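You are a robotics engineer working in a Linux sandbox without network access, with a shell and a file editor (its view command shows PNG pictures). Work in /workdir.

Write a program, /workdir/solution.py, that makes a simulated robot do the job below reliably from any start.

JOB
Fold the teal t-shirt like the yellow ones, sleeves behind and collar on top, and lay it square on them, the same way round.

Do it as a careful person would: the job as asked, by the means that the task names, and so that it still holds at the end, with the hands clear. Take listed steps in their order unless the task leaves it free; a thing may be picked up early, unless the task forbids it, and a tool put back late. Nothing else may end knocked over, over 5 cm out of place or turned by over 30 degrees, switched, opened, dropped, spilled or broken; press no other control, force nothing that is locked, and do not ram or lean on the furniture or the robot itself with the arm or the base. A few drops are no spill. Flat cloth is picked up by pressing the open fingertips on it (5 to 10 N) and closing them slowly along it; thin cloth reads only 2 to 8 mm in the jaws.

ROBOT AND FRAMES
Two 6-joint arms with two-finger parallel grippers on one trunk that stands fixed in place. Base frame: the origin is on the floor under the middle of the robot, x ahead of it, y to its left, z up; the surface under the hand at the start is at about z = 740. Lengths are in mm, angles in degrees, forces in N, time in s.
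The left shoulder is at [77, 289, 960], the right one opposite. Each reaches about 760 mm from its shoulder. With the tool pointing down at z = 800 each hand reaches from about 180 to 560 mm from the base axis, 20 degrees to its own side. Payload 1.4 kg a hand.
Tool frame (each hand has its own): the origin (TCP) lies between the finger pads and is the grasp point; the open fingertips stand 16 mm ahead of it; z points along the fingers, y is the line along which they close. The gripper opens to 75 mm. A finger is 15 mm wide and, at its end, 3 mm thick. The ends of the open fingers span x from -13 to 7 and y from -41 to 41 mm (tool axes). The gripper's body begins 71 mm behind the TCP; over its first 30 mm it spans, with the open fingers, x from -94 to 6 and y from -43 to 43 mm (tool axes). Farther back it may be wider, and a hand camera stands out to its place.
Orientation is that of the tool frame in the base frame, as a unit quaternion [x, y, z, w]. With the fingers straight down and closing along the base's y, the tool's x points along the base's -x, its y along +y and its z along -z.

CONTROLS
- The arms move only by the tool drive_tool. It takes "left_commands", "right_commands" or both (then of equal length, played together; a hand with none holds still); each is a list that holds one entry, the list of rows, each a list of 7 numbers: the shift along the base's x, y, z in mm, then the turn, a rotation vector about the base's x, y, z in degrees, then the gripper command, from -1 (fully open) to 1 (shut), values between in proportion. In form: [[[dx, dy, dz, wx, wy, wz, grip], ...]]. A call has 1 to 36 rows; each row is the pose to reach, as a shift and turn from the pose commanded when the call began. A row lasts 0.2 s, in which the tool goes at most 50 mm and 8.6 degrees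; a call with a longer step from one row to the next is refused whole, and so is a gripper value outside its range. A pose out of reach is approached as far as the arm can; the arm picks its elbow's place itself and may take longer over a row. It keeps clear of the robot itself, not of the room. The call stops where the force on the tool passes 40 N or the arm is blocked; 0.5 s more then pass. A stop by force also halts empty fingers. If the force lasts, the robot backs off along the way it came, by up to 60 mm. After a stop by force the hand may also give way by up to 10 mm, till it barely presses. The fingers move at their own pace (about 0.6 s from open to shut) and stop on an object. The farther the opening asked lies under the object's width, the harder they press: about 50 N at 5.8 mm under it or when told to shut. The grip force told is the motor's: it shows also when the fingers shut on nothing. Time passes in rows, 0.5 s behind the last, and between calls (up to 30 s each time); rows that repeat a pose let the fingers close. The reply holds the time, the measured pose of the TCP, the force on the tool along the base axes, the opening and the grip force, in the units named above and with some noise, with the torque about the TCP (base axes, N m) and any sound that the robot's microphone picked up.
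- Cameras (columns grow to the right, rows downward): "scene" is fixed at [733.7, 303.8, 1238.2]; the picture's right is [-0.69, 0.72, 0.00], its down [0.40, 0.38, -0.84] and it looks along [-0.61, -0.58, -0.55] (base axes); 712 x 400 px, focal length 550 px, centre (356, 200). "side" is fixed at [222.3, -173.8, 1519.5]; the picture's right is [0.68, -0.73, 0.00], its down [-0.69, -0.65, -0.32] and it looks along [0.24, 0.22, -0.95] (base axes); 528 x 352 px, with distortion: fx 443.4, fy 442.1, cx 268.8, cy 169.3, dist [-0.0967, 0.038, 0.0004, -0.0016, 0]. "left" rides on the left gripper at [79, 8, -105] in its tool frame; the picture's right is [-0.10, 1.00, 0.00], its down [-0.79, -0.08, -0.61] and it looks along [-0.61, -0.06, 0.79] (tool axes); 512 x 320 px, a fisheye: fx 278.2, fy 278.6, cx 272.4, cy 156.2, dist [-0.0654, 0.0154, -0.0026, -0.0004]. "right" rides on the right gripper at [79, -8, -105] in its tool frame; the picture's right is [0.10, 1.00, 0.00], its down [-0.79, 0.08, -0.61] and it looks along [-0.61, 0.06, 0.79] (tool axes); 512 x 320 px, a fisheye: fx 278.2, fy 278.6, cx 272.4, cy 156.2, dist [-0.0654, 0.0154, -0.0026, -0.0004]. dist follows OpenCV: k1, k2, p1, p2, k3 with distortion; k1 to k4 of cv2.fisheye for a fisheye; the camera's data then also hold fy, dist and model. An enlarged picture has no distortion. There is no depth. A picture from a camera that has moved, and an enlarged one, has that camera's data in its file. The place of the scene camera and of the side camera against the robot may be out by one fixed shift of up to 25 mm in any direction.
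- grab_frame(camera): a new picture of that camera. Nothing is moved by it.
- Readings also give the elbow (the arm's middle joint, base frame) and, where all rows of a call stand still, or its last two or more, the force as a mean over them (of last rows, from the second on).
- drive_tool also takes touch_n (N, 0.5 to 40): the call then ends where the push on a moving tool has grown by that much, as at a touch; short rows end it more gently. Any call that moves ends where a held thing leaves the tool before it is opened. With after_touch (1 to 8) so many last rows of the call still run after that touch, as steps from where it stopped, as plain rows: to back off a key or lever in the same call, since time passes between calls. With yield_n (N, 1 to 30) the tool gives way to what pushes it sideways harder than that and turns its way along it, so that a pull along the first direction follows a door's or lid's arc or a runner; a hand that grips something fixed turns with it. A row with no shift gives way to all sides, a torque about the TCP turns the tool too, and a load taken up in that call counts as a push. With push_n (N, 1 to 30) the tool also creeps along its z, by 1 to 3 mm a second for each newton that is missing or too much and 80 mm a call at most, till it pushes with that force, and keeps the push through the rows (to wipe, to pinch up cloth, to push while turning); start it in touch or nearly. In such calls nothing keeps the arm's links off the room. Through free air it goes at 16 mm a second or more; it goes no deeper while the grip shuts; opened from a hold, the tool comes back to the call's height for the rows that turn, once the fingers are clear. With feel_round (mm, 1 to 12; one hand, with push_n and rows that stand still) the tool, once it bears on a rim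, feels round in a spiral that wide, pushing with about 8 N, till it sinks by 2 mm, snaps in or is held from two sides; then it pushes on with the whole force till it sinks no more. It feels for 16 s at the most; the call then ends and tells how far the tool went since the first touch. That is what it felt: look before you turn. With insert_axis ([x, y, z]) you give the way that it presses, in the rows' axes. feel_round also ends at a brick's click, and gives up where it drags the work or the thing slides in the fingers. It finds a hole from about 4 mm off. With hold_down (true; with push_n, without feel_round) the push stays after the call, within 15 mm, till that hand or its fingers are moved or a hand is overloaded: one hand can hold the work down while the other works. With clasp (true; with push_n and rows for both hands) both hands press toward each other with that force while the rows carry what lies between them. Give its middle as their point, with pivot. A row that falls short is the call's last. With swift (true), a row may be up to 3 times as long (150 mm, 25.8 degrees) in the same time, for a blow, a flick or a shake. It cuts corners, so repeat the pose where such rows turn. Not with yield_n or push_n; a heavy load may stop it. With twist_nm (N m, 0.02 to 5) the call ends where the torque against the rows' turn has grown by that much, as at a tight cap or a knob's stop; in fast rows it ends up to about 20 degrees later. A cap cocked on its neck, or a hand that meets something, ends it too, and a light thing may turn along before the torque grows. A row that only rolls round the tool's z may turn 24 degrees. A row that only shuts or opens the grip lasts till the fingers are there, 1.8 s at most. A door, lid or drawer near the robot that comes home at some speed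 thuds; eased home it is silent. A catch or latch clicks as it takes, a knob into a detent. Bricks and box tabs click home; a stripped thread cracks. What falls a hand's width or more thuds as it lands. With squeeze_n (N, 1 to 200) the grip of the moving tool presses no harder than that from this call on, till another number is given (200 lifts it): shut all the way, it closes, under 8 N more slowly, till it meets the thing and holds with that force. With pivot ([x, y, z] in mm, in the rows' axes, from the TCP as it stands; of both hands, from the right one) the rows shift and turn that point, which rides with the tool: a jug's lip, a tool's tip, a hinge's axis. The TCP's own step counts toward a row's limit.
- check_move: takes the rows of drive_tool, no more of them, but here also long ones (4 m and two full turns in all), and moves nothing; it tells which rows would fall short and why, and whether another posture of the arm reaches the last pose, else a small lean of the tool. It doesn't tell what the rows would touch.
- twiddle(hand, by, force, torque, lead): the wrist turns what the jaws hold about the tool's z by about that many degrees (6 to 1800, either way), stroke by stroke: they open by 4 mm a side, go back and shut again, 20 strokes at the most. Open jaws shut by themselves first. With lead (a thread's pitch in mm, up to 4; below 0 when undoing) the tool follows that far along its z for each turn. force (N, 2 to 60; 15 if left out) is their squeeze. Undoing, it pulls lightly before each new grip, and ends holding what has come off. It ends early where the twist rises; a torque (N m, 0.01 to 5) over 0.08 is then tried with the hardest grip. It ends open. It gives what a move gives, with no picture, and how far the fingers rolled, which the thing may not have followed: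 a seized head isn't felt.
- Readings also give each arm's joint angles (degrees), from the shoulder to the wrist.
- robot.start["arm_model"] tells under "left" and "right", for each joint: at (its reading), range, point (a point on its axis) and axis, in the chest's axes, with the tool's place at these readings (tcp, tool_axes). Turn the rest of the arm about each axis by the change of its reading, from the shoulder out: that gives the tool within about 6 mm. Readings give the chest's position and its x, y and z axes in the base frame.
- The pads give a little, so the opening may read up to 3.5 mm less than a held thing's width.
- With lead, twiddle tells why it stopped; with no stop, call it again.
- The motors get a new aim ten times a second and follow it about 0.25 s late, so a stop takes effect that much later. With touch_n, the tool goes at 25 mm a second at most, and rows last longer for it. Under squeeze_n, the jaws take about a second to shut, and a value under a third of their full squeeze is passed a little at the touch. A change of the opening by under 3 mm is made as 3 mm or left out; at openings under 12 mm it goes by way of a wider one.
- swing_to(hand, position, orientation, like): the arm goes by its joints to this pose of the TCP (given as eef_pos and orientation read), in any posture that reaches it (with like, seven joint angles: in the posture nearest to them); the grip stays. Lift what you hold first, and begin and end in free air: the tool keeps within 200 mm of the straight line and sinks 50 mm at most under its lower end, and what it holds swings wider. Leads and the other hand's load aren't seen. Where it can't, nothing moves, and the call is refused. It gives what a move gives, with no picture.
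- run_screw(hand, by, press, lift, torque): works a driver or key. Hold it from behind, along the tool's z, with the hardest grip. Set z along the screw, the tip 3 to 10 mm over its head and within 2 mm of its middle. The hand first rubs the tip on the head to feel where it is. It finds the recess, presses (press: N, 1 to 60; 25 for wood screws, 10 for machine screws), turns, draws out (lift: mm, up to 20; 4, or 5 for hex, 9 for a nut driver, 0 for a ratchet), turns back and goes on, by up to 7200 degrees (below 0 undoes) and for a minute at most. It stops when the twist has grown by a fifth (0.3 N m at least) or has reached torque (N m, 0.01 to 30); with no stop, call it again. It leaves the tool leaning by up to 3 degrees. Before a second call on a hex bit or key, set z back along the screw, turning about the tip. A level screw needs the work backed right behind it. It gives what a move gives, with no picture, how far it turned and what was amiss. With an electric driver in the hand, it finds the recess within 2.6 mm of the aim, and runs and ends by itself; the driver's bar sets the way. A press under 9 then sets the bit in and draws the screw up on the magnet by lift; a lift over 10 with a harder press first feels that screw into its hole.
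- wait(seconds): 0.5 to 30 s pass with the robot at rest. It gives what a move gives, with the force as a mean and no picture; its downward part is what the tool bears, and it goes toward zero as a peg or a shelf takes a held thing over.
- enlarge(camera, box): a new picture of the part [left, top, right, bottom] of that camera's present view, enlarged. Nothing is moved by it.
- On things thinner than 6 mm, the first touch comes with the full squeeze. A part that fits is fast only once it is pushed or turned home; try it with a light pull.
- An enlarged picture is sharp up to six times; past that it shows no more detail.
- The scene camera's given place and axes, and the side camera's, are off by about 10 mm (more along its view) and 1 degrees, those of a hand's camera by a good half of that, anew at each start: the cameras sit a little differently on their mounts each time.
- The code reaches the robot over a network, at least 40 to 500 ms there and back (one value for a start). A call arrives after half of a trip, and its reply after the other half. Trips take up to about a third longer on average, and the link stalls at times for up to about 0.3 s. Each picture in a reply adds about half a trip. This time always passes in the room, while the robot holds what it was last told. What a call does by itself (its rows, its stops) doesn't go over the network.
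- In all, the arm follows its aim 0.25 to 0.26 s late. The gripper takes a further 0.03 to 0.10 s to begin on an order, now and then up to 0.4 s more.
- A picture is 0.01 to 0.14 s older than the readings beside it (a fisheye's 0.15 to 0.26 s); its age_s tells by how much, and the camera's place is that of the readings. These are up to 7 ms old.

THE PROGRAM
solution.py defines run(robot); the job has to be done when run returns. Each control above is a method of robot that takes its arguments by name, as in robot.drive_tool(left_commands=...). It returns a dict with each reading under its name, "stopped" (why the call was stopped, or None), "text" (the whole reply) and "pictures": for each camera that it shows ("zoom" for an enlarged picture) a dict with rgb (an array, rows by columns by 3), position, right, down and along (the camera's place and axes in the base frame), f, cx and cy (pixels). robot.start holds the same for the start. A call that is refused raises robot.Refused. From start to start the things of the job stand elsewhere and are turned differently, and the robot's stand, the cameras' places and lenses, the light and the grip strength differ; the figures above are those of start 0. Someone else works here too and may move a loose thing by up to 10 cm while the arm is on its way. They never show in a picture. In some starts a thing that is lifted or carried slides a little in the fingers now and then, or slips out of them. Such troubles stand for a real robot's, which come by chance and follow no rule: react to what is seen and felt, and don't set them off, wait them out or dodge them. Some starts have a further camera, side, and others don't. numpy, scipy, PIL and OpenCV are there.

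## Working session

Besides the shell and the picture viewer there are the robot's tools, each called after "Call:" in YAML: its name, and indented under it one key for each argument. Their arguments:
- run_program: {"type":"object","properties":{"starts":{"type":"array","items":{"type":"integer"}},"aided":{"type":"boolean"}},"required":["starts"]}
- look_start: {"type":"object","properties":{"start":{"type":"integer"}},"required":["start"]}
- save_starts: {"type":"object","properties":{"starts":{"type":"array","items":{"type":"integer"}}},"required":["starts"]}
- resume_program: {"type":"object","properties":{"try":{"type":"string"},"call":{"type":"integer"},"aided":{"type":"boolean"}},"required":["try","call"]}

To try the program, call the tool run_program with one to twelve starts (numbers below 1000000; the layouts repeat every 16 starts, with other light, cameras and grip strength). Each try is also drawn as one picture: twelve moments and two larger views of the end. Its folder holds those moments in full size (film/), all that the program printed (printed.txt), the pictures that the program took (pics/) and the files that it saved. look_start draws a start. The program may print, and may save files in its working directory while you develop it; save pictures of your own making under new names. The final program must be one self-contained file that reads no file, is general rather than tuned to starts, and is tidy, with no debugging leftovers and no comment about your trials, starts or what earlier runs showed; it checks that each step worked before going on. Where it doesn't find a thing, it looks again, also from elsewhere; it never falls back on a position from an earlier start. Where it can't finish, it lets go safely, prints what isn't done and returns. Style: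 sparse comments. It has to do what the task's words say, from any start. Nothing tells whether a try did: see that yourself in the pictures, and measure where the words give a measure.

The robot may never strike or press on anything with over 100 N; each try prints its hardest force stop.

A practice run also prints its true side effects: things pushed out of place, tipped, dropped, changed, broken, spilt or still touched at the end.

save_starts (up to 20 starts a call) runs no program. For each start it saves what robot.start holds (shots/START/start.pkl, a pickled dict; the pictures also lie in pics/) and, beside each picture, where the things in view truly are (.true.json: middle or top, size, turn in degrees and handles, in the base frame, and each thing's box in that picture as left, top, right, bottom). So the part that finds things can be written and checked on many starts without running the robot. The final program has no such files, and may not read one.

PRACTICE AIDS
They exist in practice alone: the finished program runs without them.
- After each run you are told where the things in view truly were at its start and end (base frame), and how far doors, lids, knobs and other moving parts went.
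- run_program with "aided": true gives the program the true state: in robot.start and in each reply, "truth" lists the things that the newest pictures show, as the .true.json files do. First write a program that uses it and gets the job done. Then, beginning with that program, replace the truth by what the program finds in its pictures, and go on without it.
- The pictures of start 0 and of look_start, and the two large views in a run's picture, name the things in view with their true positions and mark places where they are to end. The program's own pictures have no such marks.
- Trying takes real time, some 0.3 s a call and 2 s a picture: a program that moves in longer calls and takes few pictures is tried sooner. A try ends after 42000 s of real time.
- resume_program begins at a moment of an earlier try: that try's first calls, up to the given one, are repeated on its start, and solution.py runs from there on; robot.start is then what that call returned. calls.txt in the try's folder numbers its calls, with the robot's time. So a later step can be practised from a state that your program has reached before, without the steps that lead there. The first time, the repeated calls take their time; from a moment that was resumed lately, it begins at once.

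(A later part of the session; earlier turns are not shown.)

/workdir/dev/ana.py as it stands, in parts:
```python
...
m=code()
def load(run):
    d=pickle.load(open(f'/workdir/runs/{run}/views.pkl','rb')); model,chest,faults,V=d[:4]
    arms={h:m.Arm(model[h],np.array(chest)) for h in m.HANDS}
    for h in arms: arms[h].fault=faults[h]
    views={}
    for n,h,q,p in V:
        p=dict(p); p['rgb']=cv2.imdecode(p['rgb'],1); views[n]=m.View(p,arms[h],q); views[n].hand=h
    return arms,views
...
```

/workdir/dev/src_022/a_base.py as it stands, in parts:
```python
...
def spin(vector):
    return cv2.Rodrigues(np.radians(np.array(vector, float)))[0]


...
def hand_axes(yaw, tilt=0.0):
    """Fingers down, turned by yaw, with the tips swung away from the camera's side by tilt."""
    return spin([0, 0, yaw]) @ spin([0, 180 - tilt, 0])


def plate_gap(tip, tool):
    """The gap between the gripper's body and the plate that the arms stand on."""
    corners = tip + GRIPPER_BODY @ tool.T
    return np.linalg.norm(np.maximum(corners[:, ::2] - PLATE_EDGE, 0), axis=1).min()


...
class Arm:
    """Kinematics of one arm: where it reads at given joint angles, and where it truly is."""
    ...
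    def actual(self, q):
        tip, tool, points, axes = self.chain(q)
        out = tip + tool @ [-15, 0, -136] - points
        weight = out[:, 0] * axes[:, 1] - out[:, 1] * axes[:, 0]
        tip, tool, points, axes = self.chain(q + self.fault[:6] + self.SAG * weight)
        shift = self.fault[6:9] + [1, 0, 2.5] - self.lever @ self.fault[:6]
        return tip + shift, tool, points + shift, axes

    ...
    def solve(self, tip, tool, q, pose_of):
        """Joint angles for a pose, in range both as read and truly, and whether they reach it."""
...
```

Call:
run_program:
  starts: [3008,3009,3010,3011,3012,3013,3014,3015,3016,3017,3018,3023]
  aided: false

```text
start 3008: the program ran to its end; ended at 219 s after 104 calls; force stops 0; side effects: none; picture: runs/022_start3008/film.png
truly, at the start (base frame, mm): teal t-shirt middle [474.0, -65.0, 742.0], its own corners (two of the hem, then the upper outer ends) [[243.0, 102.0, 742.0], [243.0, -231.0, 742.0], [589.0, -317.0, 743.0], [589.0, 187.0, 743.0]], the middle of its top edge [677.0, -65.0, 742.0], 100% lying open; folded yellow t-shirt middle [394.0, -444.0, 771.0], turned -85.0 degrees; folded yellow t-shirt middle [407.0, -436.0, 750.0], turned -88.0 degrees; wooden tray middle [403.0, 375.0, 752.0], turned -90.0 degrees
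truly, at the end (base frame, mm): teal t-shirt middle [396.0, -418.0, 794.0], its own corners (two of the hem, then the upper outer ends) [[489.0, -343.0, 800.0], [493.0, -466.0, 788.0], [434.0, -353.0, 803.0], [449.0, -458.0, 790.0]], the middle of its top edge [509.0, -406.0, 784.0], 28% lying open; folded yellow t-shirt middle [401.0, -427.0, 771.0], turned -88.0 degrees; wooden tray middle [403.0, 375.0, 752.0], turned -90.0 degrees; folded yellow t-shirt middle [414.0, -423.0, 750.0], turned -88.0 degrees

start 3009: the program ran to its end; ended at 293 s after 141 calls; force stops 0; side effects: none; picture: runs/022_start3009/film.png
truly, at the start (base frame, mm): teal t-shirt middle [474.0, -15.0, 742.0], its own corners (two of the hem, then the upper outer ends) [[243.0, 152.0, 742.0], [243.0, -181.0, 742.0], [589.0, -267.0, 743.0], [589.0, 237.0, 743.0]], the middle of its top edge [677.0, -15.0, 742.0], 100% lying open; folded yellow t-shirt middle [423.0, -389.0, 771.0], turned -90.0 degrees; folded yellow t-shirt middle [433.0, -386.0, 750.0], turned -93.0 degrees; wooden tray middle [403.0, 425.0, 752.0], turned -90.0 degrees
truly, at the end (base frame, mm): teal t-shirt middle [408.0, -382.0, 794.0], its own corners (two of the hem, then the upper outer ends) [[509.0, -306.0, 788.0], [496.0, -392.0, 794.0], [456.0, -328.0, 794.0], [450.0, -424.0, 791.0]], the middle of its top edge [519.0, -390.0, 783.0], 28% lying open; folded yellow t-shirt middle [416.0, -381.0, 771.0], turned -89.0 degrees; folded yellow t-shirt middle [428.0, -380.0, 750.0], turned -89.0 degrees; wooden tray middle [403.0, 425.0, 752.0], turned -90.0 degrees

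start 3010: the program ran to its end; ended at 188 s after 110 calls; force stops 0; side effects: none; picture: runs/022_start3010/film.png
truly, at the start (base frame, mm): teal t-shirt middle [524.0, 85.0, 742.0], its own corners (two of the hem, then the upper outer ends) [[292.0, 252.0, 742.0], [293.0, -81.0, 742.0], [639.0, -167.0, 743.0], [639.0, 338.0, 743.0]], the middle of its top edge [727.0, 85.0, 742.0], 100% lying open; folded yellow t-shirt middle [411.0, -293.0, 771.0], turned -84.0 degrees; folded yellow t-shirt middle [423.0, -285.0, 750.0], turned -87.0 degrees
truly, at the end (base frame, mm): teal t-shirt middle [396.0, -304.0, 794.0], its own corners (two of the hem, then the upper outer ends) [[500.0, -269.0, 789.0], [489.0, -313.0, 792.0], [443.0, -248.0, 796.0], [440.0, -354.0, 799.0]], the middle of its top edge [501.0, -290.0, 791.0], 26% lying open; folded yellow t-shirt middle [401.0, -294.0, 771.0], turned -84.0 degrees; folded yellow t-shirt middle [412.0, -287.0, 750.0], turned -85.0 degrees; wooden tray middle [453.0, 525.0, 752.0], turned -90.0 degrees

start 3011: the program ran to its end; ended at 287 s after 157 calls; force stops 0; side effects: none; picture: runs/022_start3011/film.png
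truly, at the start (base frame, mm): teal t-shirt middle [474.0, -15.0, 742.0], its own corners (two of the hem, then the upper outer ends) [[243.0, 152.0, 742.0], [243.0, -181.0, 742.0], [589.0, -267.0, 743.0], [589.0, 237.0, 743.0]], the middle of its top edge [677.0, -15.0, 742.0], 100% lying open; folded yellow t-shirt middle [341.0, -395.0, 771.0], turned -86.0 degrees; folded yellow t-shirt middle [353.0, -388.0, 750.0], turned -88.0 degrees
truly, at the end (base frame, mm): teal t-shirt middle [322.0, -394.0, 792.0], its own corners (two of the hem, then the upper outer ends) [[418.0, -298.0, 786.0], [419.0, -411.0, 791.0], [377.0, -341.0, 791.0], [383.0, -425.0, 791.0]], the middle of its top edge [431.0, -387.0, 784.0], 28% lying open; folded yellow t-shirt middle [324.0, -399.0, 771.0], turned -85.0 degrees; folded yellow t-shirt middle [336.0, -388.0, 750.0], turned -84.0 degrees; wooden tray middle [403.0, 425.0, 752.0], turned -90.0 degrees

start 3012: the program ran to its end; ended at 250 s after 152 calls; force stops 0; side effects: none; picture: runs/022_start3012/film.png
truly, at the start (base frame, mm): teal t-shirt middle [424.0, -15.0, 742.0], its own corners (two of the hem, then the upper outer ends) [[192.0, 152.0, 742.0], [193.0, -181.0, 742.0], [539.0, -267.0, 743.0], [539.0, 238.0, 743.0]], the middle of its top edge [627.0, -15.0, 742.0], 100% lying open; folded yellow t-shirt middle [332.0, -368.0, 771.0], turned -85.0 degrees; folded yellow t-shirt middle [344.0, -361.0, 750.0], turned -87.0 degrees; wooden tray middle [353.0, 425.0, 752.0], turned -90.0 degrees
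truly, at the end (base frame, mm): teal t-shirt middle [346.0, -376.0, 793.0], its own corners (two of the hem, then the upper outer ends) [[464.0, -343.0, 796.0], [461.0, -398.0, 791.0], [378.0, -330.0, 795.0], [390.0, -435.0, 792.0]], the middle of its top edge [446.0, -361.0, 796.0], 27% lying open; folded yellow t-shirt middle [345.0, -373.0, 771.0], turned -83.0 degrees; wooden tray middle [353.0, 425.0, 752.0], turned -90.0 degrees; folded yellow t-shirt middle [356.0, -364.0, 750.0], turned -83.0 degrees

start 3013: the program ran to its end; ended at 247 s after 127 calls; force stops 0; side effects: none; picture: runs/022_start3013/film.png
truly, at the start (base frame, mm): teal t-shirt middle [524.0, 85.0, 742.0], its own corners (two of the hem, then the upper outer ends) [[292.0, 252.0, 742.0], [293.0, -81.0, 742.0], [639.0, -167.0, 743.0], [639.0, 338.0, 743.0]], the middle of its top edge [727.0, 85.0, 742.0], 100% lying open; folded yellow t-shirt middle [523.0, -301.0, 771.0], turned -88.0 degrees; folded yellow t-shirt middle [533.0, -297.0, 750.0], turned -91.0 degrees; wooden tray middle [453.0, 525.0, 752.0], turned -90.0 degrees
truly, at the end (base frame, mm): teal t-shirt middle [512.0, -292.0, 792.0], its own corners (two of the hem, then the upper outer ends) [[604.0, -221.0, 788.0], [604.0, -305.0, 792.0], [571.0, -254.0, 792.0], [554.0, -349.0, 791.0]], the middle of its top edge [627.0, -299.0, 782.0], 31% lying open; folded yellow t-shirt middle [515.0, -291.0, 771.0], turned -91.0 degrees; folded yellow t-shirt middle [526.0, -292.0, 750.0], turned -93.0 degrees; wooden tray middle [453.0, 525.0, 752.0], turned -90.0 degrees

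start 3014: the program ran to its end; ended at 216 s after 111 calls; force stops 0; side effects: none; picture: runs/022_start3014/film.png
truly, at the start (base frame, mm): teal t-shirt middle [474.0, -15.0, 742.0], its own corners (two of the hem, then the upper outer ends) [[243.0, 152.0, 742.0], [243.0, -181.0, 742.0], [589.0, -267.0, 743.0], [589.0, 237.0, 743.0]], the middle of its top edge [677.0, -15.0, 742.0], 100% lying open; folded yellow t-shirt middle [352.0, -383.0, 771.0], turned -95.0 degrees; folded yellow t-shirt middle [362.0, -385.0, 750.0], turned -97.0 degrees; wooden tray middle [403.0, 425.0, 752.0], turned -90.0 degrees
truly, at the end (base frame, mm): teal t-shirt middle [341.0, -364.0, 793.0], its own corners (two of the hem, then the upper outer ends) [[439.0, -328.0, 791.0], [434.0, -386.0, 792.0], [408.0, -319.0, 796.0], [386.0, -401.0, 791.0]], the middle of its top edge [451.0, -383.0, 786.0], 28% lying open; folded yellow t-shirt middle [347.0, -371.0, 771.0], turned -95.0 degrees; folded yellow t-shirt middle [357.0, -373.0, 750.0], turned -95.0 degrees; wooden tray middle [403.0, 425.0, 752.0], turned -90.0 degrees

start 3015: the program ran to its end; ended at 187 s after 110 calls; force stops 0; side effects: none; picture: runs/022_start3015/film.png
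truly, at the start (base frame, mm): teal t-shirt middle [424.0, 85.0, 742.0], its own corners (two of the hem, then the upper outer ends) [[193.0, 252.0, 742.0], [193.0, -81.0, 742.0], [539.0, -167.0, 743.0], [539.0, 337.0, 743.0]], the middle of its top edge [627.0, 85.0, 742.0], 100% lying open; folded yellow t-shirt middle [306.0, -248.0, 771.0], turned -93.0 degrees; folded yellow t-shirt middle [316.0, -248.0, 750.0], turned -95.0 degrees; wooden tray middle [353.0, 525.0, 752.0], turned -90.0 degrees
truly, at the end (base frame, mm): teal t-shirt middle [325.0, -258.0, 792.0], its own corners (two of the hem, then the upper outer ends) [[435.0, -229.0, 787.0], [418.0, -288.0, 790.0], [385.0, -217.0, 796.0], [367.0, -319.0, 791.0]], the middle of its top edge [435.0, -259.0, 786.0], 27% lying open; folded yellow t-shirt middle [323.0, -250.0, 771.0], turned -93.0 degrees; folded yellow t-shirt middle [333.0, -251.0, 750.0], turned -93.0 degrees; wooden tray middle [353.0, 525.0, 752.0], turned -90.0 degrees

start 3016: the program ran to its end; ended at 210 s after 111 calls; force stops 0; side effects: none; picture: runs/022_start3016/film.png
truly, at the start (base frame, mm): teal t-shirt middle [524.0, 35.0, 742.0], its own corners (two of the hem, then the upper outer ends) [[292.0, 202.0, 742.0], [293.0, -131.0, 742.0], [639.0, -217.0, 743.0], [639.0, 288.0, 743.0]], the middle of its top edge [727.0, 35.0, 742.0], 100% lying open; folded yellow t-shirt middle [423.0, -310.0, 771.0], turned -93.0 degrees; folded yellow t-shirt middle [433.0, -310.0, 750.0], turned -95.0 degrees; wooden tray middle [453.0, 475.0, 752.0], turned -90.0 degrees
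truly, at the end (base frame, mm): teal t-shirt middle [423.0, -309.0, 795.0], its own corners (two of the hem, then the upper outer ends) [[530.0, -260.0, 787.0], [517.0, -325.0, 790.0], [485.0, -251.0, 795.0], [465.0, -365.0, 799.0]], the middle of its top edge [533.0, -304.0, 784.0], 26% lying open; folded yellow t-shirt middle [429.0, -305.0, 771.0], turned -89.0 degrees; folded yellow t-shirt middle [440.0, -304.0, 750.0], turned -90.0 degrees; wooden tray middle [453.0, 475.0, 752.0], turned -90.0 degrees

start 3017: the program ran to its end; ended at 219 s after 104 calls; force stops 0; side effects: none; picture: runs/022_start3017/film.png
truly, at the start (base frame, mm): teal t-shirt middle [474.0, -65.0, 742.0], its own corners (two of the hem, then the upper outer ends) [[243.0, 102.0, 742.0], [243.0, -231.0, 742.0], [589.0, -317.0, 743.0], [589.0, 187.0, 743.0]], the middle of its top edge [677.0, -65.0, 742.0], 100% lying open; folded yellow t-shirt middle [359.0, -445.0, 771.0], turned -91.0 degrees; folded yellow t-shirt middle [369.0, -443.0, 750.0], turned -93.0 degrees; wooden tray middle [403.0, 375.0, 752.0], turned -90.0 degrees
truly, at the end (base frame, mm): teal t-shirt middle [368.0, -426.0, 794.0], its own corners (two of the hem, then the upper outer ends) [[467.0, -407.0, 790.0], [463.0, -446.0, 791.0], [413.0, -364.0, 796.0], [405.0, -474.0, 795.0]], the middle of its top edge [478.0, -428.0, 785.0], 26% lying open; folded yellow t-shirt middle [372.0, -433.0, 771.0], turned -93.0 degrees; wooden tray middle [403.0, 375.0, 752.0], turned -90.0 degrees; folded yellow t-shirt middle [382.0, -434.0, 750.0], turned -93.0 degrees

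start 3018: the program ran to its end; ended at 94 s after 65 calls; force stops 0; side effects: none; picture: runs/022_start3018/film.png
truly, at the start (base frame, mm): teal t-shirt middle [424.0, 85.0, 742.0], its own corners (two of the hem, then the upper outer ends) [[193.0, 252.0, 742.0], [193.0, -81.0, 742.0], [539.0, -167.0, 743.0], [539.0, 337.0, 743.0]], the middle of its top edge [627.0, 85.0, 742.0], 100% lying open; folded yellow t-shirt middle [322.0, -283.0, 771.0], turned -90.0 degrees; folded yellow t-shirt middle [332.0, -280.0, 750.0], turned -92.0 degrees; wooden tray middle [353.0, 525.0, 752.0], turned -90.0 degrees
truly, at the end (base frame, mm): teal t-shirt middle [398.0, 112.0, 747.0], its own corners (two of the hem, then the upper outer ends) [[401.0, -110.0, 742.0], [415.0, -119.0, 742.0], [338.0, 227.0, 746.0], [461.0, 238.0, 741.0]], the middle of its top edge [401.0, 305.0, 742.0], 48% lying open; folded yellow t-shirt middle [322.0, -283.0, 771.0], turned -90.0 degrees; folded yellow t-shirt middle [332.0, -280.0, 750.0], turned -92.0 degrees; wooden tray middle [353.0, 525.0, 752.0], turned -90.0 degrees
Not done: [312. 167. 747.] is out of reach

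start 3023: the program ran to its end; ended at 239 s after 135 calls; force stops 1, the hardest at 40 N; side effects: none; picture: runs/022_start3023/film.png
truly, at the start (base frame, mm): teal t-shirt middle [474.0, 35.0, 742.0], its own corners (two of the hem, then the upper outer ends) [[242.0, 202.0, 742.0], [243.0, -131.0, 742.0], [589.0, -217.0, 743.0], [589.0, 288.0, 743.0]], the middle of its top edge [677.0, 35.0, 742.0], 100% lying open; folded yellow t-shirt middle [356.0, -334.0, 771.0], turned -81.0 degrees; folded yellow t-shirt middle [368.0, -323.0, 750.0], turned -83.0 degrees; wooden tray middle [403.0, 475.0, 752.0], turned -90.0 degrees
truly, at the end (base frame, mm): teal t-shirt middle [368.0, -333.0, 794.0], its own corners (two of the hem, then the upper outer ends) [[472.0, -293.0, 788.0], [471.0, -337.0, 791.0], [399.0, -261.0, 794.0], [429.0, -373.0, 791.0]], the middle of its top edge [474.0, -325.0, 791.0], 25% lying open; folded yellow t-shirt middle [365.0, -328.0, 771.0], turned -79.0 degrees; folded yellow t-shirt middle [376.0, -319.0, 750.0], turned -79.0 degrees; wooden tray middle [403.0, 475.0, 752.0], turned -90.0 degrees
```

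```bash
cd /workdir; ls runs/022_start3018 runs/022_start3018/pics | head -70; cat runs/022_start3018/calls.txt | tail -20 | cut -c1-200; for d in runs/022_*; do echo $d; cat $d/printed.txt; done; cat dev/t_s2.py; ls runs/022_start3008/pics | tail -5
```

```text
runs/022_start3018:
calls.txt
film
film.png
pics
printed.txt
solution.py

runs/022_start3018/pics:
000_left.json
000_left.png
000_right.json
000_right.png
000_scene.json
000_scene.png
000_side.json
000_side.png
002_left.json
002_left.png
003_right.json
003_right.png
006_left.json
006_left.png
007_right.json
007_right.png
009_left.json
009_left.png
010_right.json
010_right.png
013_left.json
013_left.png
014_right.json
014_right.png
016_left.json
016_left.png
017_right.json
017_right.png
019_left.json
019_left.png
020_right.json
020_right.png
023_left.json
023_left.png
024_right.json
024_right.png
029_left.json
029_left.png
030_right.json
030_right.png
033_left.json
033_left.png
034_right.json
034_right.png
036_left.json
036_left.png
037_right.json
037_right.png
040_left.json
040_left.png
041_right.json
041_right.png
050_left.json
050_left.png
051_right.json
051_right.png
054_left.json
054_left.png
055_right.json
055_right.png
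057_left.json
46 66.6 s grab_frame
47 68.7 s drive_tool
48 68.7 s grab_frame
49 68.8 s grab_frame
50 70.9 s drive_tool
51 71.0 s grab_frame
52 71.1 s grab_frame
53 73.2 s drive_tool
54 74.9 s drive_tool
55 77.9 s drive_tool
56 80.9 s drive_tool
57 82.7 s drive_tool
58 84.5 s drive_tool
59 84.6 s grab_frame
60 84.7 s grab_frame
61 89.4 s drive_tool
62 89.5 s grab_frame
63 89.5 s grab_frame
64 91.6 s drive_tool
65 93.7 s drive_tool
runs/022_start3008
runs/022_start3009
runs/022_start3010
runs/022_start3011
runs/022_start3012
runs/022_start3013
runs/022_start3014
runs/022_start3015
runs/022_start3016
runs/022_start3017
runs/022_start3018
Not done: [312. 167. 747.] is out of reach
runs/022_start3023
from ana import *
import re,json
tag=sys.argv[1]; ims=[]
R=np.array([[-114.5,-94.5],[114.5,-94.5],[114.5,94.5],[-114.5,94.5]])
def rect(v,F,z,k=1.25,half=(150,135)):
    U,W=np.meshgrid(np.arange(half[0],-half[0],-1/k),np.arange(half[1],-half[1],-1/k),indexing='ij'); P=np.c_[F.world(np.c_[U.ravel(),W.ravel()]),np.full(U.size,z)]
    px=pixels(v,P).astype(np.float32).reshape(*U.shape,2); return cv2.remap(cv2.cvtColor(np.asarray(v.picture['rgb']),cv2.COLOR_RGB2BGR),px[...,0],px[...,1],cv2.INTER_LINEAR)
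if __name__=='__main__':
  for s in sys.argv[2:]:
    run=f'{tag}_start{s}'; L=open(f'/workdir/runs/{run}/log.txt').read().split('\n')
    k=[i for i,l in enumerate(L) if 'STACK' in l]
    if not k: continue
    i=k[-1]; n=int(re.match(r'\[(\d+)\]',[l for l in L[:i] if l.startswith('[')][-1])[1]); T=[l for l in L[i:] if 'TRUTH' in l][0]
    t=json.loads(T[T.index('{'):T.rindex('}')+1]); F=m.Frame(*eval(re.search(r'pile (\([^)]*\))',T)[1])); est=re.search(r'pile \[\s*(\S+)\s+(\S+?)\s*\] (\S+)',L[i])
    loc=lambda p:F.local(np.array(p,float)).round().astype(int).tolist()
    print(s,re.sub('[A-Z_:\x27 ]','',L[0][L[0].index('{'):]),'pile',F.place,F.yaw,'est',loc([est[1],est[2]]),round(float(est[3])-F.yaw),'centre',loc(t['centre']),'neck',loc(t['neck']),t['neck'][2],'corners',[loc(c) for c in t['own_corners']],'top',t['top_z'],L[i][L[i].index('upper'):])
    arms,V=load(run); a,b=[rect(V[n+j],F,790) for j in(1,2)]; w=a.shape[1]//2; im=np.hstack([a[:,:w],b[:,w:]])
    draw(im,R,(0,150,0,135),1.25); cv2.putText(im,s+' '+re.sub('[A-Z_:\x27]','',L[0][L[0].index('{'):])[1:-1],(4,16),0,0.5,(0,0,255),1); ims.append(im)
  sheet(ims,4)
122_right.png
124_right.json
124_right.png
130_right.json
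130_right.png
```

View /workdir/runs/022_start3018/film.png

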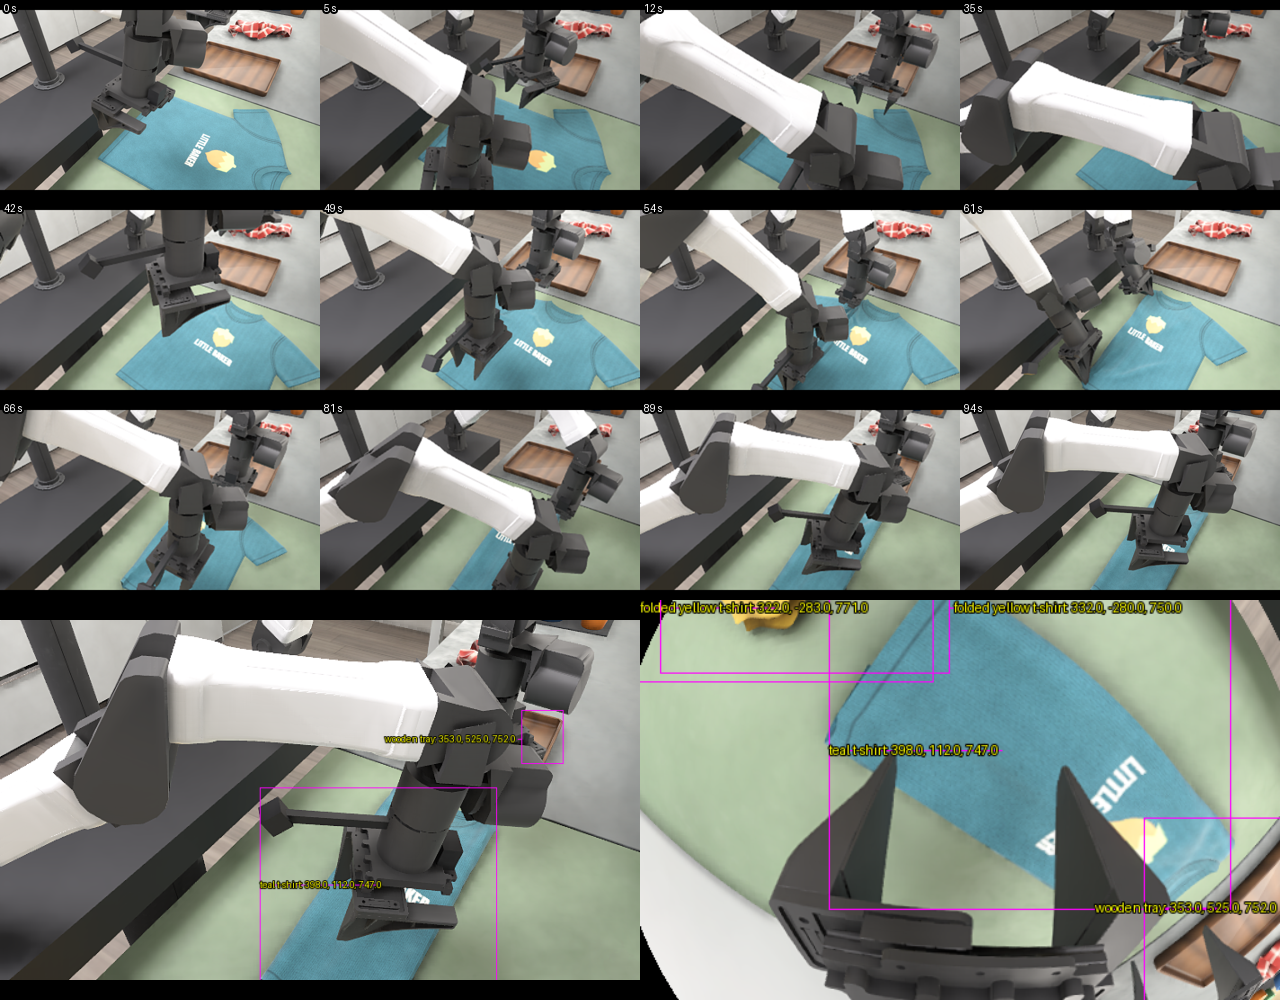

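```bash
cd /workdir; cat runs/022_start3018/pics/002_left.json; echo; for d in runs/*; do n=${d##*start}; [ -f $d/log.txt ] && [ $((n%16)) = 10 ] && { echo $d; grep -h SURVEY $d/log.txt | sed 's/.*match=[0-9.]* \[\[/[[/'; grep -h "slide<" $d/log.txt | cut -c1-170; }; done; cat dev/ana.py; cat dev/dry4.py
```

```text
{"position": [247.9, 200.8, 959.3], "right": [0.0953, 0.9955, -0.0005], "down": [0.7916, -0.0754, 0.6064], "along": [0.6037, -0.0583, -0.7952], "f": 278.2, "cx": 272.4, "cy": 156.2, "fy": 278.6, "dist": [-0.0654, 0.0154, -0.0026, -0.0004], "model": "fisheye", "age_s": 0.21}
runs/009_start10
runs/010_start10
[[0.1, -0.0, 0.6, 1.0, 0.6, -2.4, 0.6, 0.6, 0.6, -0.2, -0.2, 0.0, 2.6, -3.9, -2.6], [0.5, 0.9, 0.0, 9.0, -2.4, -0.8, -0.6, -0.6, -2.3, -0.4, 0.2, 0.1, -2.0, -4.1, -4.8]]
[23] slide<bring_shirt rows=28 t=43.8 real=527 | l [350, 230, 824] e=[3, 3, 2] F=[-1, 0, 0] w=75.0 | r [568, -6, 795] e=[-16, -10, -27] F=[-4, -3, -3] w=75.0 stopped in r
runs/012_start10
[[0.1, 0.1, 0.7, 0.7, 0.6, -2.3, 0.6, 0.7, 0.4, -0.2, -0.2, -0.0, 2.8, -3.9, -2.9], [0.6, 0.9, 0.1, 8.9, -2.4, -0.8, -0.6, -0.7, -2.2, -0.4, 0.2, 0.1, -1.8, -4.2, -4.7]]
[23] slide<bring_shirt rows=29 t=43.8 real=439 | l [346, 229, 805] e=[4, 1, 1] F=[0, 0, -3] w=75.0 | r [587, 1, 804] e=[-1, -2, 0] F=[12, 7, 0] w=75.0  
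[63] slide<bring_shirt rows=29 t=119.4 real=1698 | l [577, 174, 799] e=[3, -4, -8] F=[-1, 1, -3] w=74.5 | r [315, 107, 808] e=[6, 5, 1] F=[1, -1, -3] w=75.0  
runs/015_start10
[[0.0, 0.2, 0.7, 0.7, 0.6, -2.4, 0.7, 0.7, 0.4, -0.2, -0.2, -0.0, 2.8, -4.0, -2.7], [0.6, 0.9, 0.0, 8.9, -2.4, -0.8, -0.7, -0.7, -2.2, -0.4, 0.2, 0.1, -2.0, -4.0, -4.7]]
[23] slide<bring_shirt rows=29 t=42.7 real=389 | l [346, 229, 805] e=[4, 2, 1] F=[1, 0, -3] w=75.0 | r [587, 1, 803] e=[-1, -2, -1] F=[11, 6, 0] w=75.0  
[61] slide<bring_shirt rows=29 t=111.3 real=1795 | l [579, 178, 802] e=[4, 0, -5] F=[0, 0, -2] w=75.0 | r [313, 104, 807] e=[4, 2, 0] F=[-1, -2, -3] w=75.0  
runs/016_start10
[[0.1, 0.1, 0.6, 0.8, 0.5, -2.4, 0.7, 0.6, 0.4, -0.2, -0.1, 0.0, 2.6, -3.9, -2.9], [0.6, 0.9, 0.0, 9.0, -2.4, -0.8, -0.7, -0.6, -2.1, -0.4, 0.2, 0.1, -1.9, -4.0, -4.7]]
[23] slide<bring_shirt rows=32 t=43.4 real=549 | l [344, 329, 813] e=[2, 2, -1] F=[0, 0, -3] w=75.0 | r [586, -99, 812] e=[-2, -2, -2] F=[11, 4, 0] w=75.0  
[62] slide<bring_shirt rows=32 t=126.8 real=2876 | l [576, 212, 814] e=[-1, 0, -3] F=[11, -2, 0] w=75.0 | r [315, 69, 816] e=[2, 1, -1] F=[4, 4, -2] w=74.6  
runs/017_start10
[[0.0, 0.0, 0.6, 0.8, 0.5, -2.4, 0.7, 0.7, 0.4, -0.2, -0.2, 0.0, 2.6, -3.9, -2.6], [0.6, 0.9, 0.1, 8.9, -2.4, -0.8, -0.7, -0.7, -2.3, -0.4, 0.2, 0.1, -2.2, -4.1, -4.9]]
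runs/018_start10
[[0.1, 0.1, 0.7, 0.6, 0.6, -2.3, 0.6, 0.8, 0.6, -0.2, -0.2, 0.0, 2.7, -4.0, -2.6], [0.6, 0.9, 0.0, 8.9, -2.4, -0.8, -0.6, -0.8, -2.3, -0.4, 0.2, 0.1, -1.9, -4.2, -4.6]]
[23] slide<bring_shirt rows=32 t=43.0 real=428 | l [344, 329, 813] e=[2, 2, -1] F=[1, 0, -3] w=75.0 | r [586, -99, 812] e=[-2, -2, -2] F=[11, 4, 0] w=75.0  
[56] slide<bring_shirt rows=32 t=115.2 real=1786 | l [574, 213, 809] e=[-2, 1, -8] F=[12, -2, -1] w=74.5 | r [313, 66, 814] e=[1, -2, -3] F=[4, 4, -2] w=74.9  
runs/021_start2026
[[0.3, 0.8, 0.9, -0.4, 0.1, -1.9, 0.3, 1.4, -0.1, 0.4, 0.5, 0.6, -0.2, -4.1, 5.6], [0.7, 0.8, 0.3, 8.7, -2.3, -1.4, -0.3, -1.4, -1.8, 0.3, 0.2, -0.0, -0.2, -3.0, 0.5]]
[23] slide<bring_shirt rows=32 t=39.0 real=641 | l [343, 328, 814] e=[1, 0, 0] F=[0, -1, -3] w=74.9 | r [588, -98, 813] e=[-1, -2, -1] F=[10, 4, 0] w=74.9  
"""Load a try's views.pkl with the present code."""
import sys,pickle,glob,importlib.util,numpy as np,cv2
def code():
    src=''.join(open(f'/workdir/dev/src/{n}.py').read() for n in('a_base','b_find','c_move','d_job'))
    import types; m=types.ModuleType('m'); exec(compile(src,'m','exec'),m.__dict__); return m
m=code()
def load(run):
    d=pickle.load(open(f'/workdir/runs/{run}/views.pkl','rb')); model,chest,faults,V=d[:4]
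    arms={h:m.Arm(model[h],np.array(chest)) for h in m.HANDS}
    for h in arms: arms[h].fault=faults[h]
    views={}
    for n,h,q,p in V:
        p=dict(p); p['rgb']=cv2.imdecode(p['rgb'],1); views[n]=m.View(p,arms[h],q); views[n].hand=h
    return arms,views
def pixels(v,P):
    c=(P-v.at)@v.axes; r=np.linalg.norm(c[:,:2],axis=1)+1e-9; a=np.arctan2(r,c[:,2])
    px=c[:,:2]/r[:,None]*np.interp(a,v.angles,v.radii)[:,None]*v.focal+v.centre; px[a>1.29]=-99; return px
def dense(poly,n=8):
    return np.vstack([np.linspace(a,b,n,endpoint=False) for a,b in zip(poly,np.roll(poly,-1,0))])
def overlay(v,polys=(),colours=('teal','yellow'),label=''):
    im=cv2.cvtColor(np.asarray(v.picture['rgb']),cv2.COLOR_RGB2BGR).copy()
    for c in colours:
        r=v.outline(c,400)
        if len(r):
            for x,y in pixels(v,v.at+100*r@v.axes.T): cv2.circle(im,(int(round(x)),int(round(y))),1,(0,0,255),-1)
    for poly,z in polys:
        d=dense(poly); 
        for x,y in pixels(v,np.c_[d,np.full(len(d),z)]): cv2.circle(im,(int(round(x)),int(round(y))),1,(255,255,255),-1)
    cv2.putText(im,label,(4,16),0,0.55,(0,0,255),2); return im
def top(v,z,box,s=1.5):
    x0,x1,y0,y1=box; X,Y=np.meshgrid(np.arange(x1,x0,-1/s),np.arange(y1,y0,-1/s),indexing='ij')
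    px=pixels(v,np.c_[X.ravel(),Y.ravel(),np.full(X.size,z)]).astype(np.float32).reshape(*X.shape,2)
    return cv2.remap(cv2.cvtColor(np.asarray(v.picture['rgb']),cv2.COLOR_RGB2BGR),px[...,0],px[...,1],cv2.INTER_LINEAR)
def draw(im,poly,box,s=1.5,col=(255,255,255)):
    cv2.polylines(im,[np.int32(np.round(np.c_[(box[3]-poly[:,1])*s,(box[1]-poly[:,0])*s]))],True,col,1); return im
def sheet(ims,cols,out='/tmp/m.png'):
    h=max(i.shape[0] for i in ims); w=max(i.shape[1] for i in ims)
    ims=[cv2.copyMakeBorder(i,0,h-i.shape[0]+2,0,w-i.shape[1]+2,cv2.BORDER_CONSTANT) for i in ims]
    while len(ims)%cols: ims.append(ims[0]*0)
    cv2.imwrite(out,np.vstack([np.hstack(ims[i:i+cols]) for i in range(0,len(ims),cols)]))
"""True-frame clearances along all planned rows, for given wrist faults."""
import os, sys, importlib.util, numpy as np
from dry import Fake
for i in sys.argv[1:]:
    sp=importlib.util.spec_from_file_location('sol','/workdir/solution.py'); m=importlib.util.module_from_spec(sp); sp.loader.exec_module(m)
    f=Fake(int(i)); d0=f.drive_tool
    import dry; dry.print=lambda *a:None
    def drive(**kw):
        r=d0(**kw)
        for h in m.HANDS: r[h+'_joint angles']=np.insert(f.q[h],2,0).tolist()
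        return r
    f.drive_tool=drive
    T=[t for t in f.start['truth'] if 'teal' in t['name']][0]; P=[t for t in f.start['truth'] if 'yellow' in t['name'] and t['centre'][2]>760][0]
    def ok(s,*a):
        r=s.put(s.middle()); r.match=1; return r
    m.Pile.with_shirt=ok; m.Pile.overhang=lambda s,v:np.zeros(4); m.Shirt.seen=ok; m.Pile.seen=ok; m.Hands.views=lambda s,h=0:[]
    def cal(a,v,s):
        for x in a: x.fault[[3,5]]=float(os.environ.get("F3",0)),float(os.environ.get("F5",0))
        return s
    m.calibrate=cal
    m.best_match=lambda t,v:m.Shirt(m.Frame(T['own_corners'][1][0],T['centre'][1],0),match=1) if isinstance(t,m.Shirt) else m.Pile(m.Frame(*P['centre'][:2],P['yaw']+90),match=1)
    ld=m.Arm.leaned; LOG=[]
    def leaned(s,tip,tool,level=False):
        r=ld(s,tip,tool,level); a=np.linalg.norm(m.angles(r@tool.T))
        if a>0.1 and tip[0]<300 and tip[2]<900: LOG.append(f"{tip.round().astype(int).tolist()} by {a:.0f} gap0 {m.plate_gap(tip,tool):.0f}")
        return r
    m.Arm.leaned=leaned
    pl=m.Hands.plan_leg; W={}
    def plan(s,stops,pace):
        rows=pl(s,stops,pace); fr=sys._getframe(1); names=[]
        while fr:
            names.append(fr.f_code.co_name); fr=fr.f_back
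        name=[n for n in names if n in('turn_across','turn_back','fold_near_side','fold_far_side','lay_on_pile','push','survey','check_stack')]
        name=(name or ['other'])[0]
        for h in stops:
            tip,tool=s.arms[h].actual(s.q[h])[:2]
            if tip[2]>775: continue
            cam=(tip+tool@[88,0,-131])[2]-16-740; body=min((tip+tool@[-94,y,-87])[2] for y in(-43,43))-740; lean=np.degrees(np.arccos(-tool[2,2]))
            w=W.setdefault((name,h[0]),[999,999,0]); w[:]=min(w[0],cam),min(w[1],body),max(w[2],lean)
        return rows
    m.Hands.plan_leg=plan
    out=sys.stdout; import io; sys.stdout=buf=io.StringIO(); m.run(f); sys.stdout=out
    print(i,LOG)
```

```bash
cd /workdir/dev; cat > faults.py <<'EOF'
import glob,re,numpy as np,pickle,collections
F=collections.defaultdict(list)
for d in sorted(glob.glob('/workdir/runs/0[12]*/log.txt')):
    n=int(re.search(r'start(\d+)',d)[1])
    for l in open(d):
        if 'SURVEY' in l and '[[' in l:
            try: f=np.array(eval(l[l.rindex('[['):]))
            except Exception: continue
            if f.shape==(2,15): F[n%16].append((n,f))
if __name__=='__main__':
    for k in sorted(F):
        seen={}
        for n,f in F[k]: seen[n]=f
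        for n,f in seen.items(): print(k,n,f[0,:6],f[1,:6])
EOF
python3 faults.py
cat > t_re.py <<'EOF'
from ana import *
from faults import F
st=pickle.load(open('/workdir/shots/10/start.pkl','rb')); a=m.Arm(st['arm_model']['right'],np.array(st['chest position'])); a.fault=F[10][-1][1][1].copy()
print(a.low,a.high)
for f3 in (0,8.7,9.5,11):
  a.fault[3]=f3; print('f3',f3)
  for yaw in (-75,-67,-59,-51,-43):
    o=[]
    for lean in range(0,25,3):
        tip=np.array([312,167,747.]); tool=m.hand_axes(yaw,-18); out=tip-a.points[0]; h=np.array([out[1],-out[0],0]); h=tool[:,1]*np.sign(h@tool[:,1])
        q,ok=a.solve(tip,m.spin(h*lean)@tool,a.zero,a.actual); o.append(f"{'OK' if ok else '--'} {q[2]:.0f}/{q[3]:.0f}/{q[4]:.0f}/{q[5]:.0f} g{m.plate_gap(*a.actual(q)[:2]):.0f}")
    print(yaw,' | '.join(o))
EOF
python3 t_re.py
```

```text
0 0 [ 0.7  0.9  1.2 -7.9  0.5  0.4] [ 0.5  0.5  0.3 -2.5  2.4  5.2]
0 1008 [ 0.3  0.4  0.4 -6.4  0.6  0.4] [ 0.4  0.1  0.1 -1.9  2.7  3.4]
0 2016 [ 0.8  1.2  1.4 -8.9  0.4  1. ] [ 1.   0.4  0.2 -3.   2.5  5.1]
1 1 [-0.2 -0.1  0.6  0.  -1.   1.3] [-0.3  0.1  0.3  0.6 -0.1  5.4]
1 1009 [-0.3 -0.   0.8 -0.4 -1.3  1.4] [-0.1 -0.1  0.4  0.7  0.   4.6]
2 2 [-0.1  0.6  0.5 -3.9 -1.9  5.3] [ 0.5 -0.2  0.6  0.6  0.5 -0.2]
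2 18 [-0.1  0.9  1.2 -4.6 -1.4  4.9] [ 0.2 -0.1  0.6  0.5  0.4 -1. ]
2 34 [ 0.1  0.9  1.7 -5.5 -1.4  5.3] [ 0.4 -0.2  0.7  0.4  0.6 -0.9]
2 1010 [ 0.2  0.7  0.3 -3.6 -1.3  4.8] [ 0.1 -0.1  0.6  0.5  0.4 -1.2]
3 3 [-0.6  0.7  1.  -0.2 -2.8  2. ] [-0.3 -0.4  0.9  1.  -0.2  0.2]
3 2019 [-0.4  0.7  0.6  0.  -2.9  1.8] [0.1 0.  0.8 0.6 0.1 0.4]
4 4 [-0.2  0.3  0.8  2.9 -0.2 -0.9] [-0.2  0.1  0.3  1.1  0.6  2.3]
4 1012 [ 0.   0.3  0.7  3.  -0.3 -0.3] [-0.   0.3  0.2  1.   0.5  2. ]
4 2020 [ 0.1  0.3  0.6  3.  -0.2 -1.3] [-0.1 -0.  -0.2  1.8  0.7  2.4]
5 5 [ 0.7 -0.1  0.7  0.1  1.8 -0.3] [-0.1 -0.   0.1 -1.4 -1.1  0.3]
5 21 [ 1.1  0.4  1.8 -1.7  2.   0.6] [ 0.2 -0.2  0.4 -1.5 -1.1  0.7]
5 1013 [ 0.4 -0.2  1.  -0.1  1.5 -0.2] [-0.2 -0.1  0.5 -1.7 -1.   0.6]
5 2021 [ 1.3  0.5  1.7 -2.1  1.4  0.5] [ 0.4  0.2  0.5 -2.9 -0.9  1.7]
6 6 [ 0.1  0.5  0.8  1.3 -0.9  1.1] [ 0.6 -0.3  0.4  1.   1.9  1.5]
6 2022 [ 0.1  0.3  0.6  1.2 -1.2  1.6] [ 0.4 -0.   0.8  0.1  2.   2.3]
7 7 [ 0.1  0.2  0.6  0.2 -0.   6.4] [ 0.4 -0.   0.6 -2.4  1.8  4.1]
7 1015 [ 0.3  0.7  1.3 -1.2 -0.4  7. ] [ 0.6  0.1  0.6 -2.3  1.6  3.5]
7 2023 [ 0.1  0.2  1.2 -0.2  0.   7.1] [ 0.5  0.   0.4 -2.   1.7  3.8]
8 8 [ 0.2  0.2  0.4  1.5 -0.3  1.4] [-0.2 -0.2  0.5 -1.  -0.8 -2.4]
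8 24 [ 0.4  0.6  0.9 -0.5 -0.7  1.6] [-0.1  0.   0.8 -1.7 -0.8 -2.5]
8 40 [ 0.7  1.   1.2 -0.7 -0.5  2.3] [ 0.  -0.2  0.8 -1.6 -0.9 -2.3]
8 1016 [ 0.1  0.1  1.   1.  -0.1  1. ] [-0.2  0.   0.7 -1.6 -1.  -1.8]
9 9 [-0.2 -0.   0.9 -1.6 -0.4  1.2] [ 0.3 -0.1  0.8  0.9  1.6 -0.1]
9 1017 [ 0.5  0.6  1.1 -3.4 -0.5  2.4] [ 0.5 -0.2  1.   0.6  1.7 -0.3]
10 10 [ 0.1  0.1  0.7  0.6  0.6 -2.3] [ 0.6  0.9  0.   8.9 -2.4 -0.8]
10 2026 [ 0.3  0.8  0.9 -0.4  0.1 -1.9] [ 0.7  0.8  0.3  8.7 -2.3 -1.4]
11 11 [ 0.5  0.4  1.  -3.2  1.2  1. ] [-0.2 -0.3  0.5  0.4 -1.4 -1.7]
11 1019 [ 0.4  0.6  0.4 -2.9  1.3  1.1] [-0.3  0.   1.  -0.5 -1.4 -1.8]
11 2027 [ 0.2  0.4  0.2 -2.5  1.1  0.6] [-0.1 -0.3  1.1  0.1 -1.1 -1.9]
12 12 [ 0.1  0.5  1.3 -0.6 -0.3  0.9] [-0.1 -0.1  0.8 -2.5 -1.1 -2. ]
12 2028 [-0.1  0.2  0.9  0.6 -0.3  0.8] [-0.1 -0.   0.5 -2.3 -1.1 -1.8]
13 13 [ 0.7  0.1  1.   0.   1.5 -2.6] [-0.   0.   1.  -2.3 -0.1  0.4]
13 1021 [ 0.7  0.1  1.1 -0.3  1.2 -1.8] [ 0.1 -0.1  0.7 -2.2 -0.2  0.4]
13 2029 [ 0.8  0.2  0.7  0.2  2.  -3.1] [-0.1 -0.1  0.8 -1.9 -0.3  0.3]
14 14 [-0.5  0.1  0.7 -4.3 -1.   1.5] [-0.1 -0.2  1.  -2.4  1.  -4.1]
14 1022 [-0.1 -0.1  0.7 -4.4 -0.8  2. ] [-0.2 -0.1  1.  -2.5  0.9 -4.2]
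15 15 [ 1.1  0.4  1.2  1.3  1.7 -2.1] [ 0.6 -0.2  0.2 -1.9  1.3 -0.2]
15 2031 [ 1.2  0.4  1.8  0.3  2.1 -1.3] [ 0.2  0.1  0.7 -2.5  1.2 -1.2]
[-145.  -85.   38.  -85.    5. -115.] [170. 115. 172.  85. 175. 115.]
f3 0
-75 -- 78/33/78/115 g103 | -- 82/29/76/115 g104 | -- 84/25/73/115 g105 | -- 87/21/71/115 g106 | -- 89/16/68/115 g107 | -- 91/12/66/115 g108 | -- 93/8/63/115 g109 | -- 95/4/61/115 g110 | -- 96/-0/58/115 g110
-67 -- 72/39/77/115 g112 | -- 75/35/74/115 g114 | -- 77/32/71/115 g116 | -- 79/28/68/115 g118 | -- 81/25/65/115 g119 | -- 83/22/63/115 g121 | -- 85/18/60/115 g122 | -- 86/15/57/115 g123 | -- 87/12/54/115 g125
-59 OK 65/45/75/114 g121 | OK 67/42/72/114 g123 | OK 69/40/69/113 g126 | OK 70/37/67/113 g128 | OK 72/35/64/112 g130 | OK 73/32/61/112 g132 | OK 74/30/58/112 g134 | OK 75/28/55/112 g136 | OK 76/25/52/112 g138
-51 OK 55/52/74/105 g127 | OK 57/50/71/105 g130 | OK 58/49/68/104 g132 | OK 59/47/65/103 g135 | OK 60/46/62/103 g138 | OK 61/44/59/102 g140 | OK 61/43/56/102 g143 | OK 62/42/53/101 g145 | OK 62/41/50/101 g147
-43 OK 43/61/74/97 g133 | OK 44/60/71/96 g136 | OK 44/60/68/95 g140 | OK 44/59/65/94 g143 | OK 44/59/62/93 g146 | OK 44/58/59/92 g149 | OK 43/58/56/92 g151 | OK 42/59/53/91 g154 | OK 41/59/50/90 g157
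f3 8.7
-75 -- 87/20/79/115 g103 | -- 90/15/77/115 g104 | -- 93/11/74/115 g105 | -- 96/7/72/115 g106 | -- 98/2/69/115 g106 | -- 100/-2/67/115 g107 | -- 102/-7/65/115 g108 | -- 104/-11/62/115 g109 | -- 105/-16/60/115 g110
-67 -- 82/25/77/115 g111 | -- 85/21/75/115 g113 | -- 87/17/72/115 g115 | -- 90/13/69/115 g116 | -- 91/10/67/115 g118 | -- 93/6/64/115 g119 | -- 95/3/61/115 g121 | -- 96/-1/58/115 g122 | -- 98/-5/56/115 g123
-59 -- 76/30/76/115 g120 | -- 78/27/73/115 g122 | -- 80/24/70/115 g125 | -- 82/22/67/115 g127 | -- 83/19/64/115 g129 | -- 85/16/61/115 g131 | -- 86/13/58/115 g133 | -- 87/11/56/115 g135 | -- 88/8/53/115 g137
-51 OK 68/37/75/109 g127 | OK 70/34/72/109 g130 | OK 71/32/69/108 g132 | OK 73/31/66/107 g135 | OK 74/29/63/107 g138 | OK 75/27/60/106 g140 | OK 75/25/57/106 g143 | OK 76/23/54/106 g145 | OK 76/22/51/105 g147
-43 OK 60/44/74/100 g133 | OK 61/42/71/100 g136 | OK 61/41/68/99 g139 | OK 62/40/65/98 g143 | OK 62/39/62/97 g146 | OK 62/39/59/96 g149 | OK 62/38/56/96 g152 | OK 62/38/53/95 g154 | OK 62/37/50/94 g157
f3 9.5
-75 -- 89/18/79/115 g102 | -- 91/14/77/115 g104 | -- 94/10/74/115 g105 | -- 96/5/72/115 g106 | -- 99/1/70/115 g107 | -- 101/-3/67/115 g107 | -- 103/-8/65/115 g108 | -- 105/-12/62/115 g109 | -- 106/-17/60/115 g110
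-67 -- 83/23/77/115 g111 | -- 85/20/75/115 g113 | -- 88/16/72/115 g115 | -- 90/12/69/115 g116 | -- 92/9/67/115 g118 | -- 94/5/64/115 g119 | -- 96/1/61/115 g121 | -- 97/-2/59/115 g122 | -- 98/-6/56/115 g123
-59 -- 77/29/76/115 g120 | -- 79/26/73/115 g122 | -- 81/23/70/115 g125 | -- 82/20/67/115 g127 | -- 84/17/64/115 g129 | -- 86/15/61/115 g131 | -- 87/12/59/115 g133 | -- 88/9/56/115 g135 | -- 89/6/53/115 g137
-51 OK 69/35/75/110 g127 | OK 71/33/72/109 g130 | OK 72/31/69/108 g132 | OK 74/29/66/108 g135 | OK 75/27/63/107 g138 | OK 76/25/60/107 g140 | OK 76/24/57/106 g143 | OK 77/22/54/106 g145 | OK 77/20/51/106 g147
-43 OK 61/42/74/101 g133 | OK 62/41/71/100 g136 | OK 62/40/68/99 g139 | OK 63/39/65/98 g143 | OK 63/38/62/98 g146 | OK 64/37/59/97 g149 | OK 64/36/56/96 g152 | OK 63/36/53/95 g154 | OK 63/35/50/95 g157
f3 11
-75 -- 89/16/79/115 g102 | -- 92/12/77/115 g104 | -- 95/7/75/115 g105 | -- 98/3/72/115 g106 | -- 100/-1/70/115 g106 | -- 102/-6/68/115 g107 | -- 104/-10/65/115 g108 | -- 106/-15/63/115 g109 | -- 108/-20/60/115 g109
-67 -- 84/21/77/115 g111 | -- 87/17/75/115 g113 | -- 89/14/72/115 g114 | -- 92/10/70/115 g116 | -- 94/6/67/115 g118 | -- 95/3/64/115 g119 | -- 97/-1/62/115 g120 | -- 99/-5/59/115 g122 | -- 100/-9/56/115 g123
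-59 -- 78/27/76/115 g120 | -- 80/24/73/115 g122 | -- 82/21/70/115 g124 | -- 84/18/67/115 g127 | -- 86/15/65/115 g129 | -- 87/12/62/115 g131 | -- 89/9/59/115 g133 | -- 90/6/56/115 g135 | -- 91/3/53/115 g137
-51 OK 71/33/75/110 g127 | OK 73/31/72/110 g130 | OK 74/28/69/109 g132 | OK 76/26/66/108 g135 | OK 77/24/63/108 g138 | OK 78/23/60/107 g140 | OK 78/21/57/107 g143 | OK 79/19/54/107 g145 | OK 80/17/51/107 g147
-43 OK 63/40/74/101 g133 | OK 64/38/71/101 g136 | OK 65/37/68/100 g140 | OK 65/36/65/99 g143 | OK 66/35/62/98 g146 | OK 66/34/59/98 g149 | OK 66/33/56/97 g152 | OK 66/33/53/96 g154 | OK 66/32/50/95 g157
```

Call:
save_starts:
  starts: [3008,3009,3010,3011,3012,3013,3014,3015,3016,3017,3018,3023]

```text
shots/3008: start.pkl, pics/000_scene.true.json, pics/000_right.true.json, pics/000_left.true.json, pics/000_side.true.json
shots/3009: start.pkl, pics/000_scene.true.json, pics/000_right.true.json, pics/000_left.true.json, pics/000_side.true.json
shots/3010: start.pkl, pics/000_scene.true.json, pics/000_right.true.json, pics/000_left.true.json, pics/000_side.true.json
shots/3011: start.pkl, pics/000_scene.true.json, pics/000_right.true.json, pics/000_left.true.json, pics/000_side.true.json
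shots/3012: start.pkl, pics/000_scene.true.json, pics/000_right.true.json, pics/000_left.true.json, pics/000_side.true.json
shots/3013: start.pkl, pics/000_scene.true.json, pics/000_right.true.json, pics/000_left.true.json, pics/000_side.true.json
shots/3014: start.pkl, pics/000_scene.true.json, pics/000_right.true.json, pics/000_left.true.json, pics/000_side.true.json
shots/3015: start.pkl, pics/000_scene.true.json, pics/000_right.true.json, pics/000_left.true.json, pics/000_side.true.json
shots/3016: start.pkl, pics/000_scene.true.json, pics/000_right.true.json, pics/000_left.true.json, pics/000_side.true.json
shots/3017: start.pkl, pics/000_scene.true.json, pics/000_right.true.json, pics/000_left.true.json, pics/000_side.true.json
shots/3018: start.pkl, pics/000_scene.true.json, pics/000_right.true.json, pics/000_left.true.json, pics/000_side.true.json
shots/3023: start.pkl, pics/000_scene.true.json, pics/000_right.true.json, pics/000_left.true.json, pics/000_side.true.json
```

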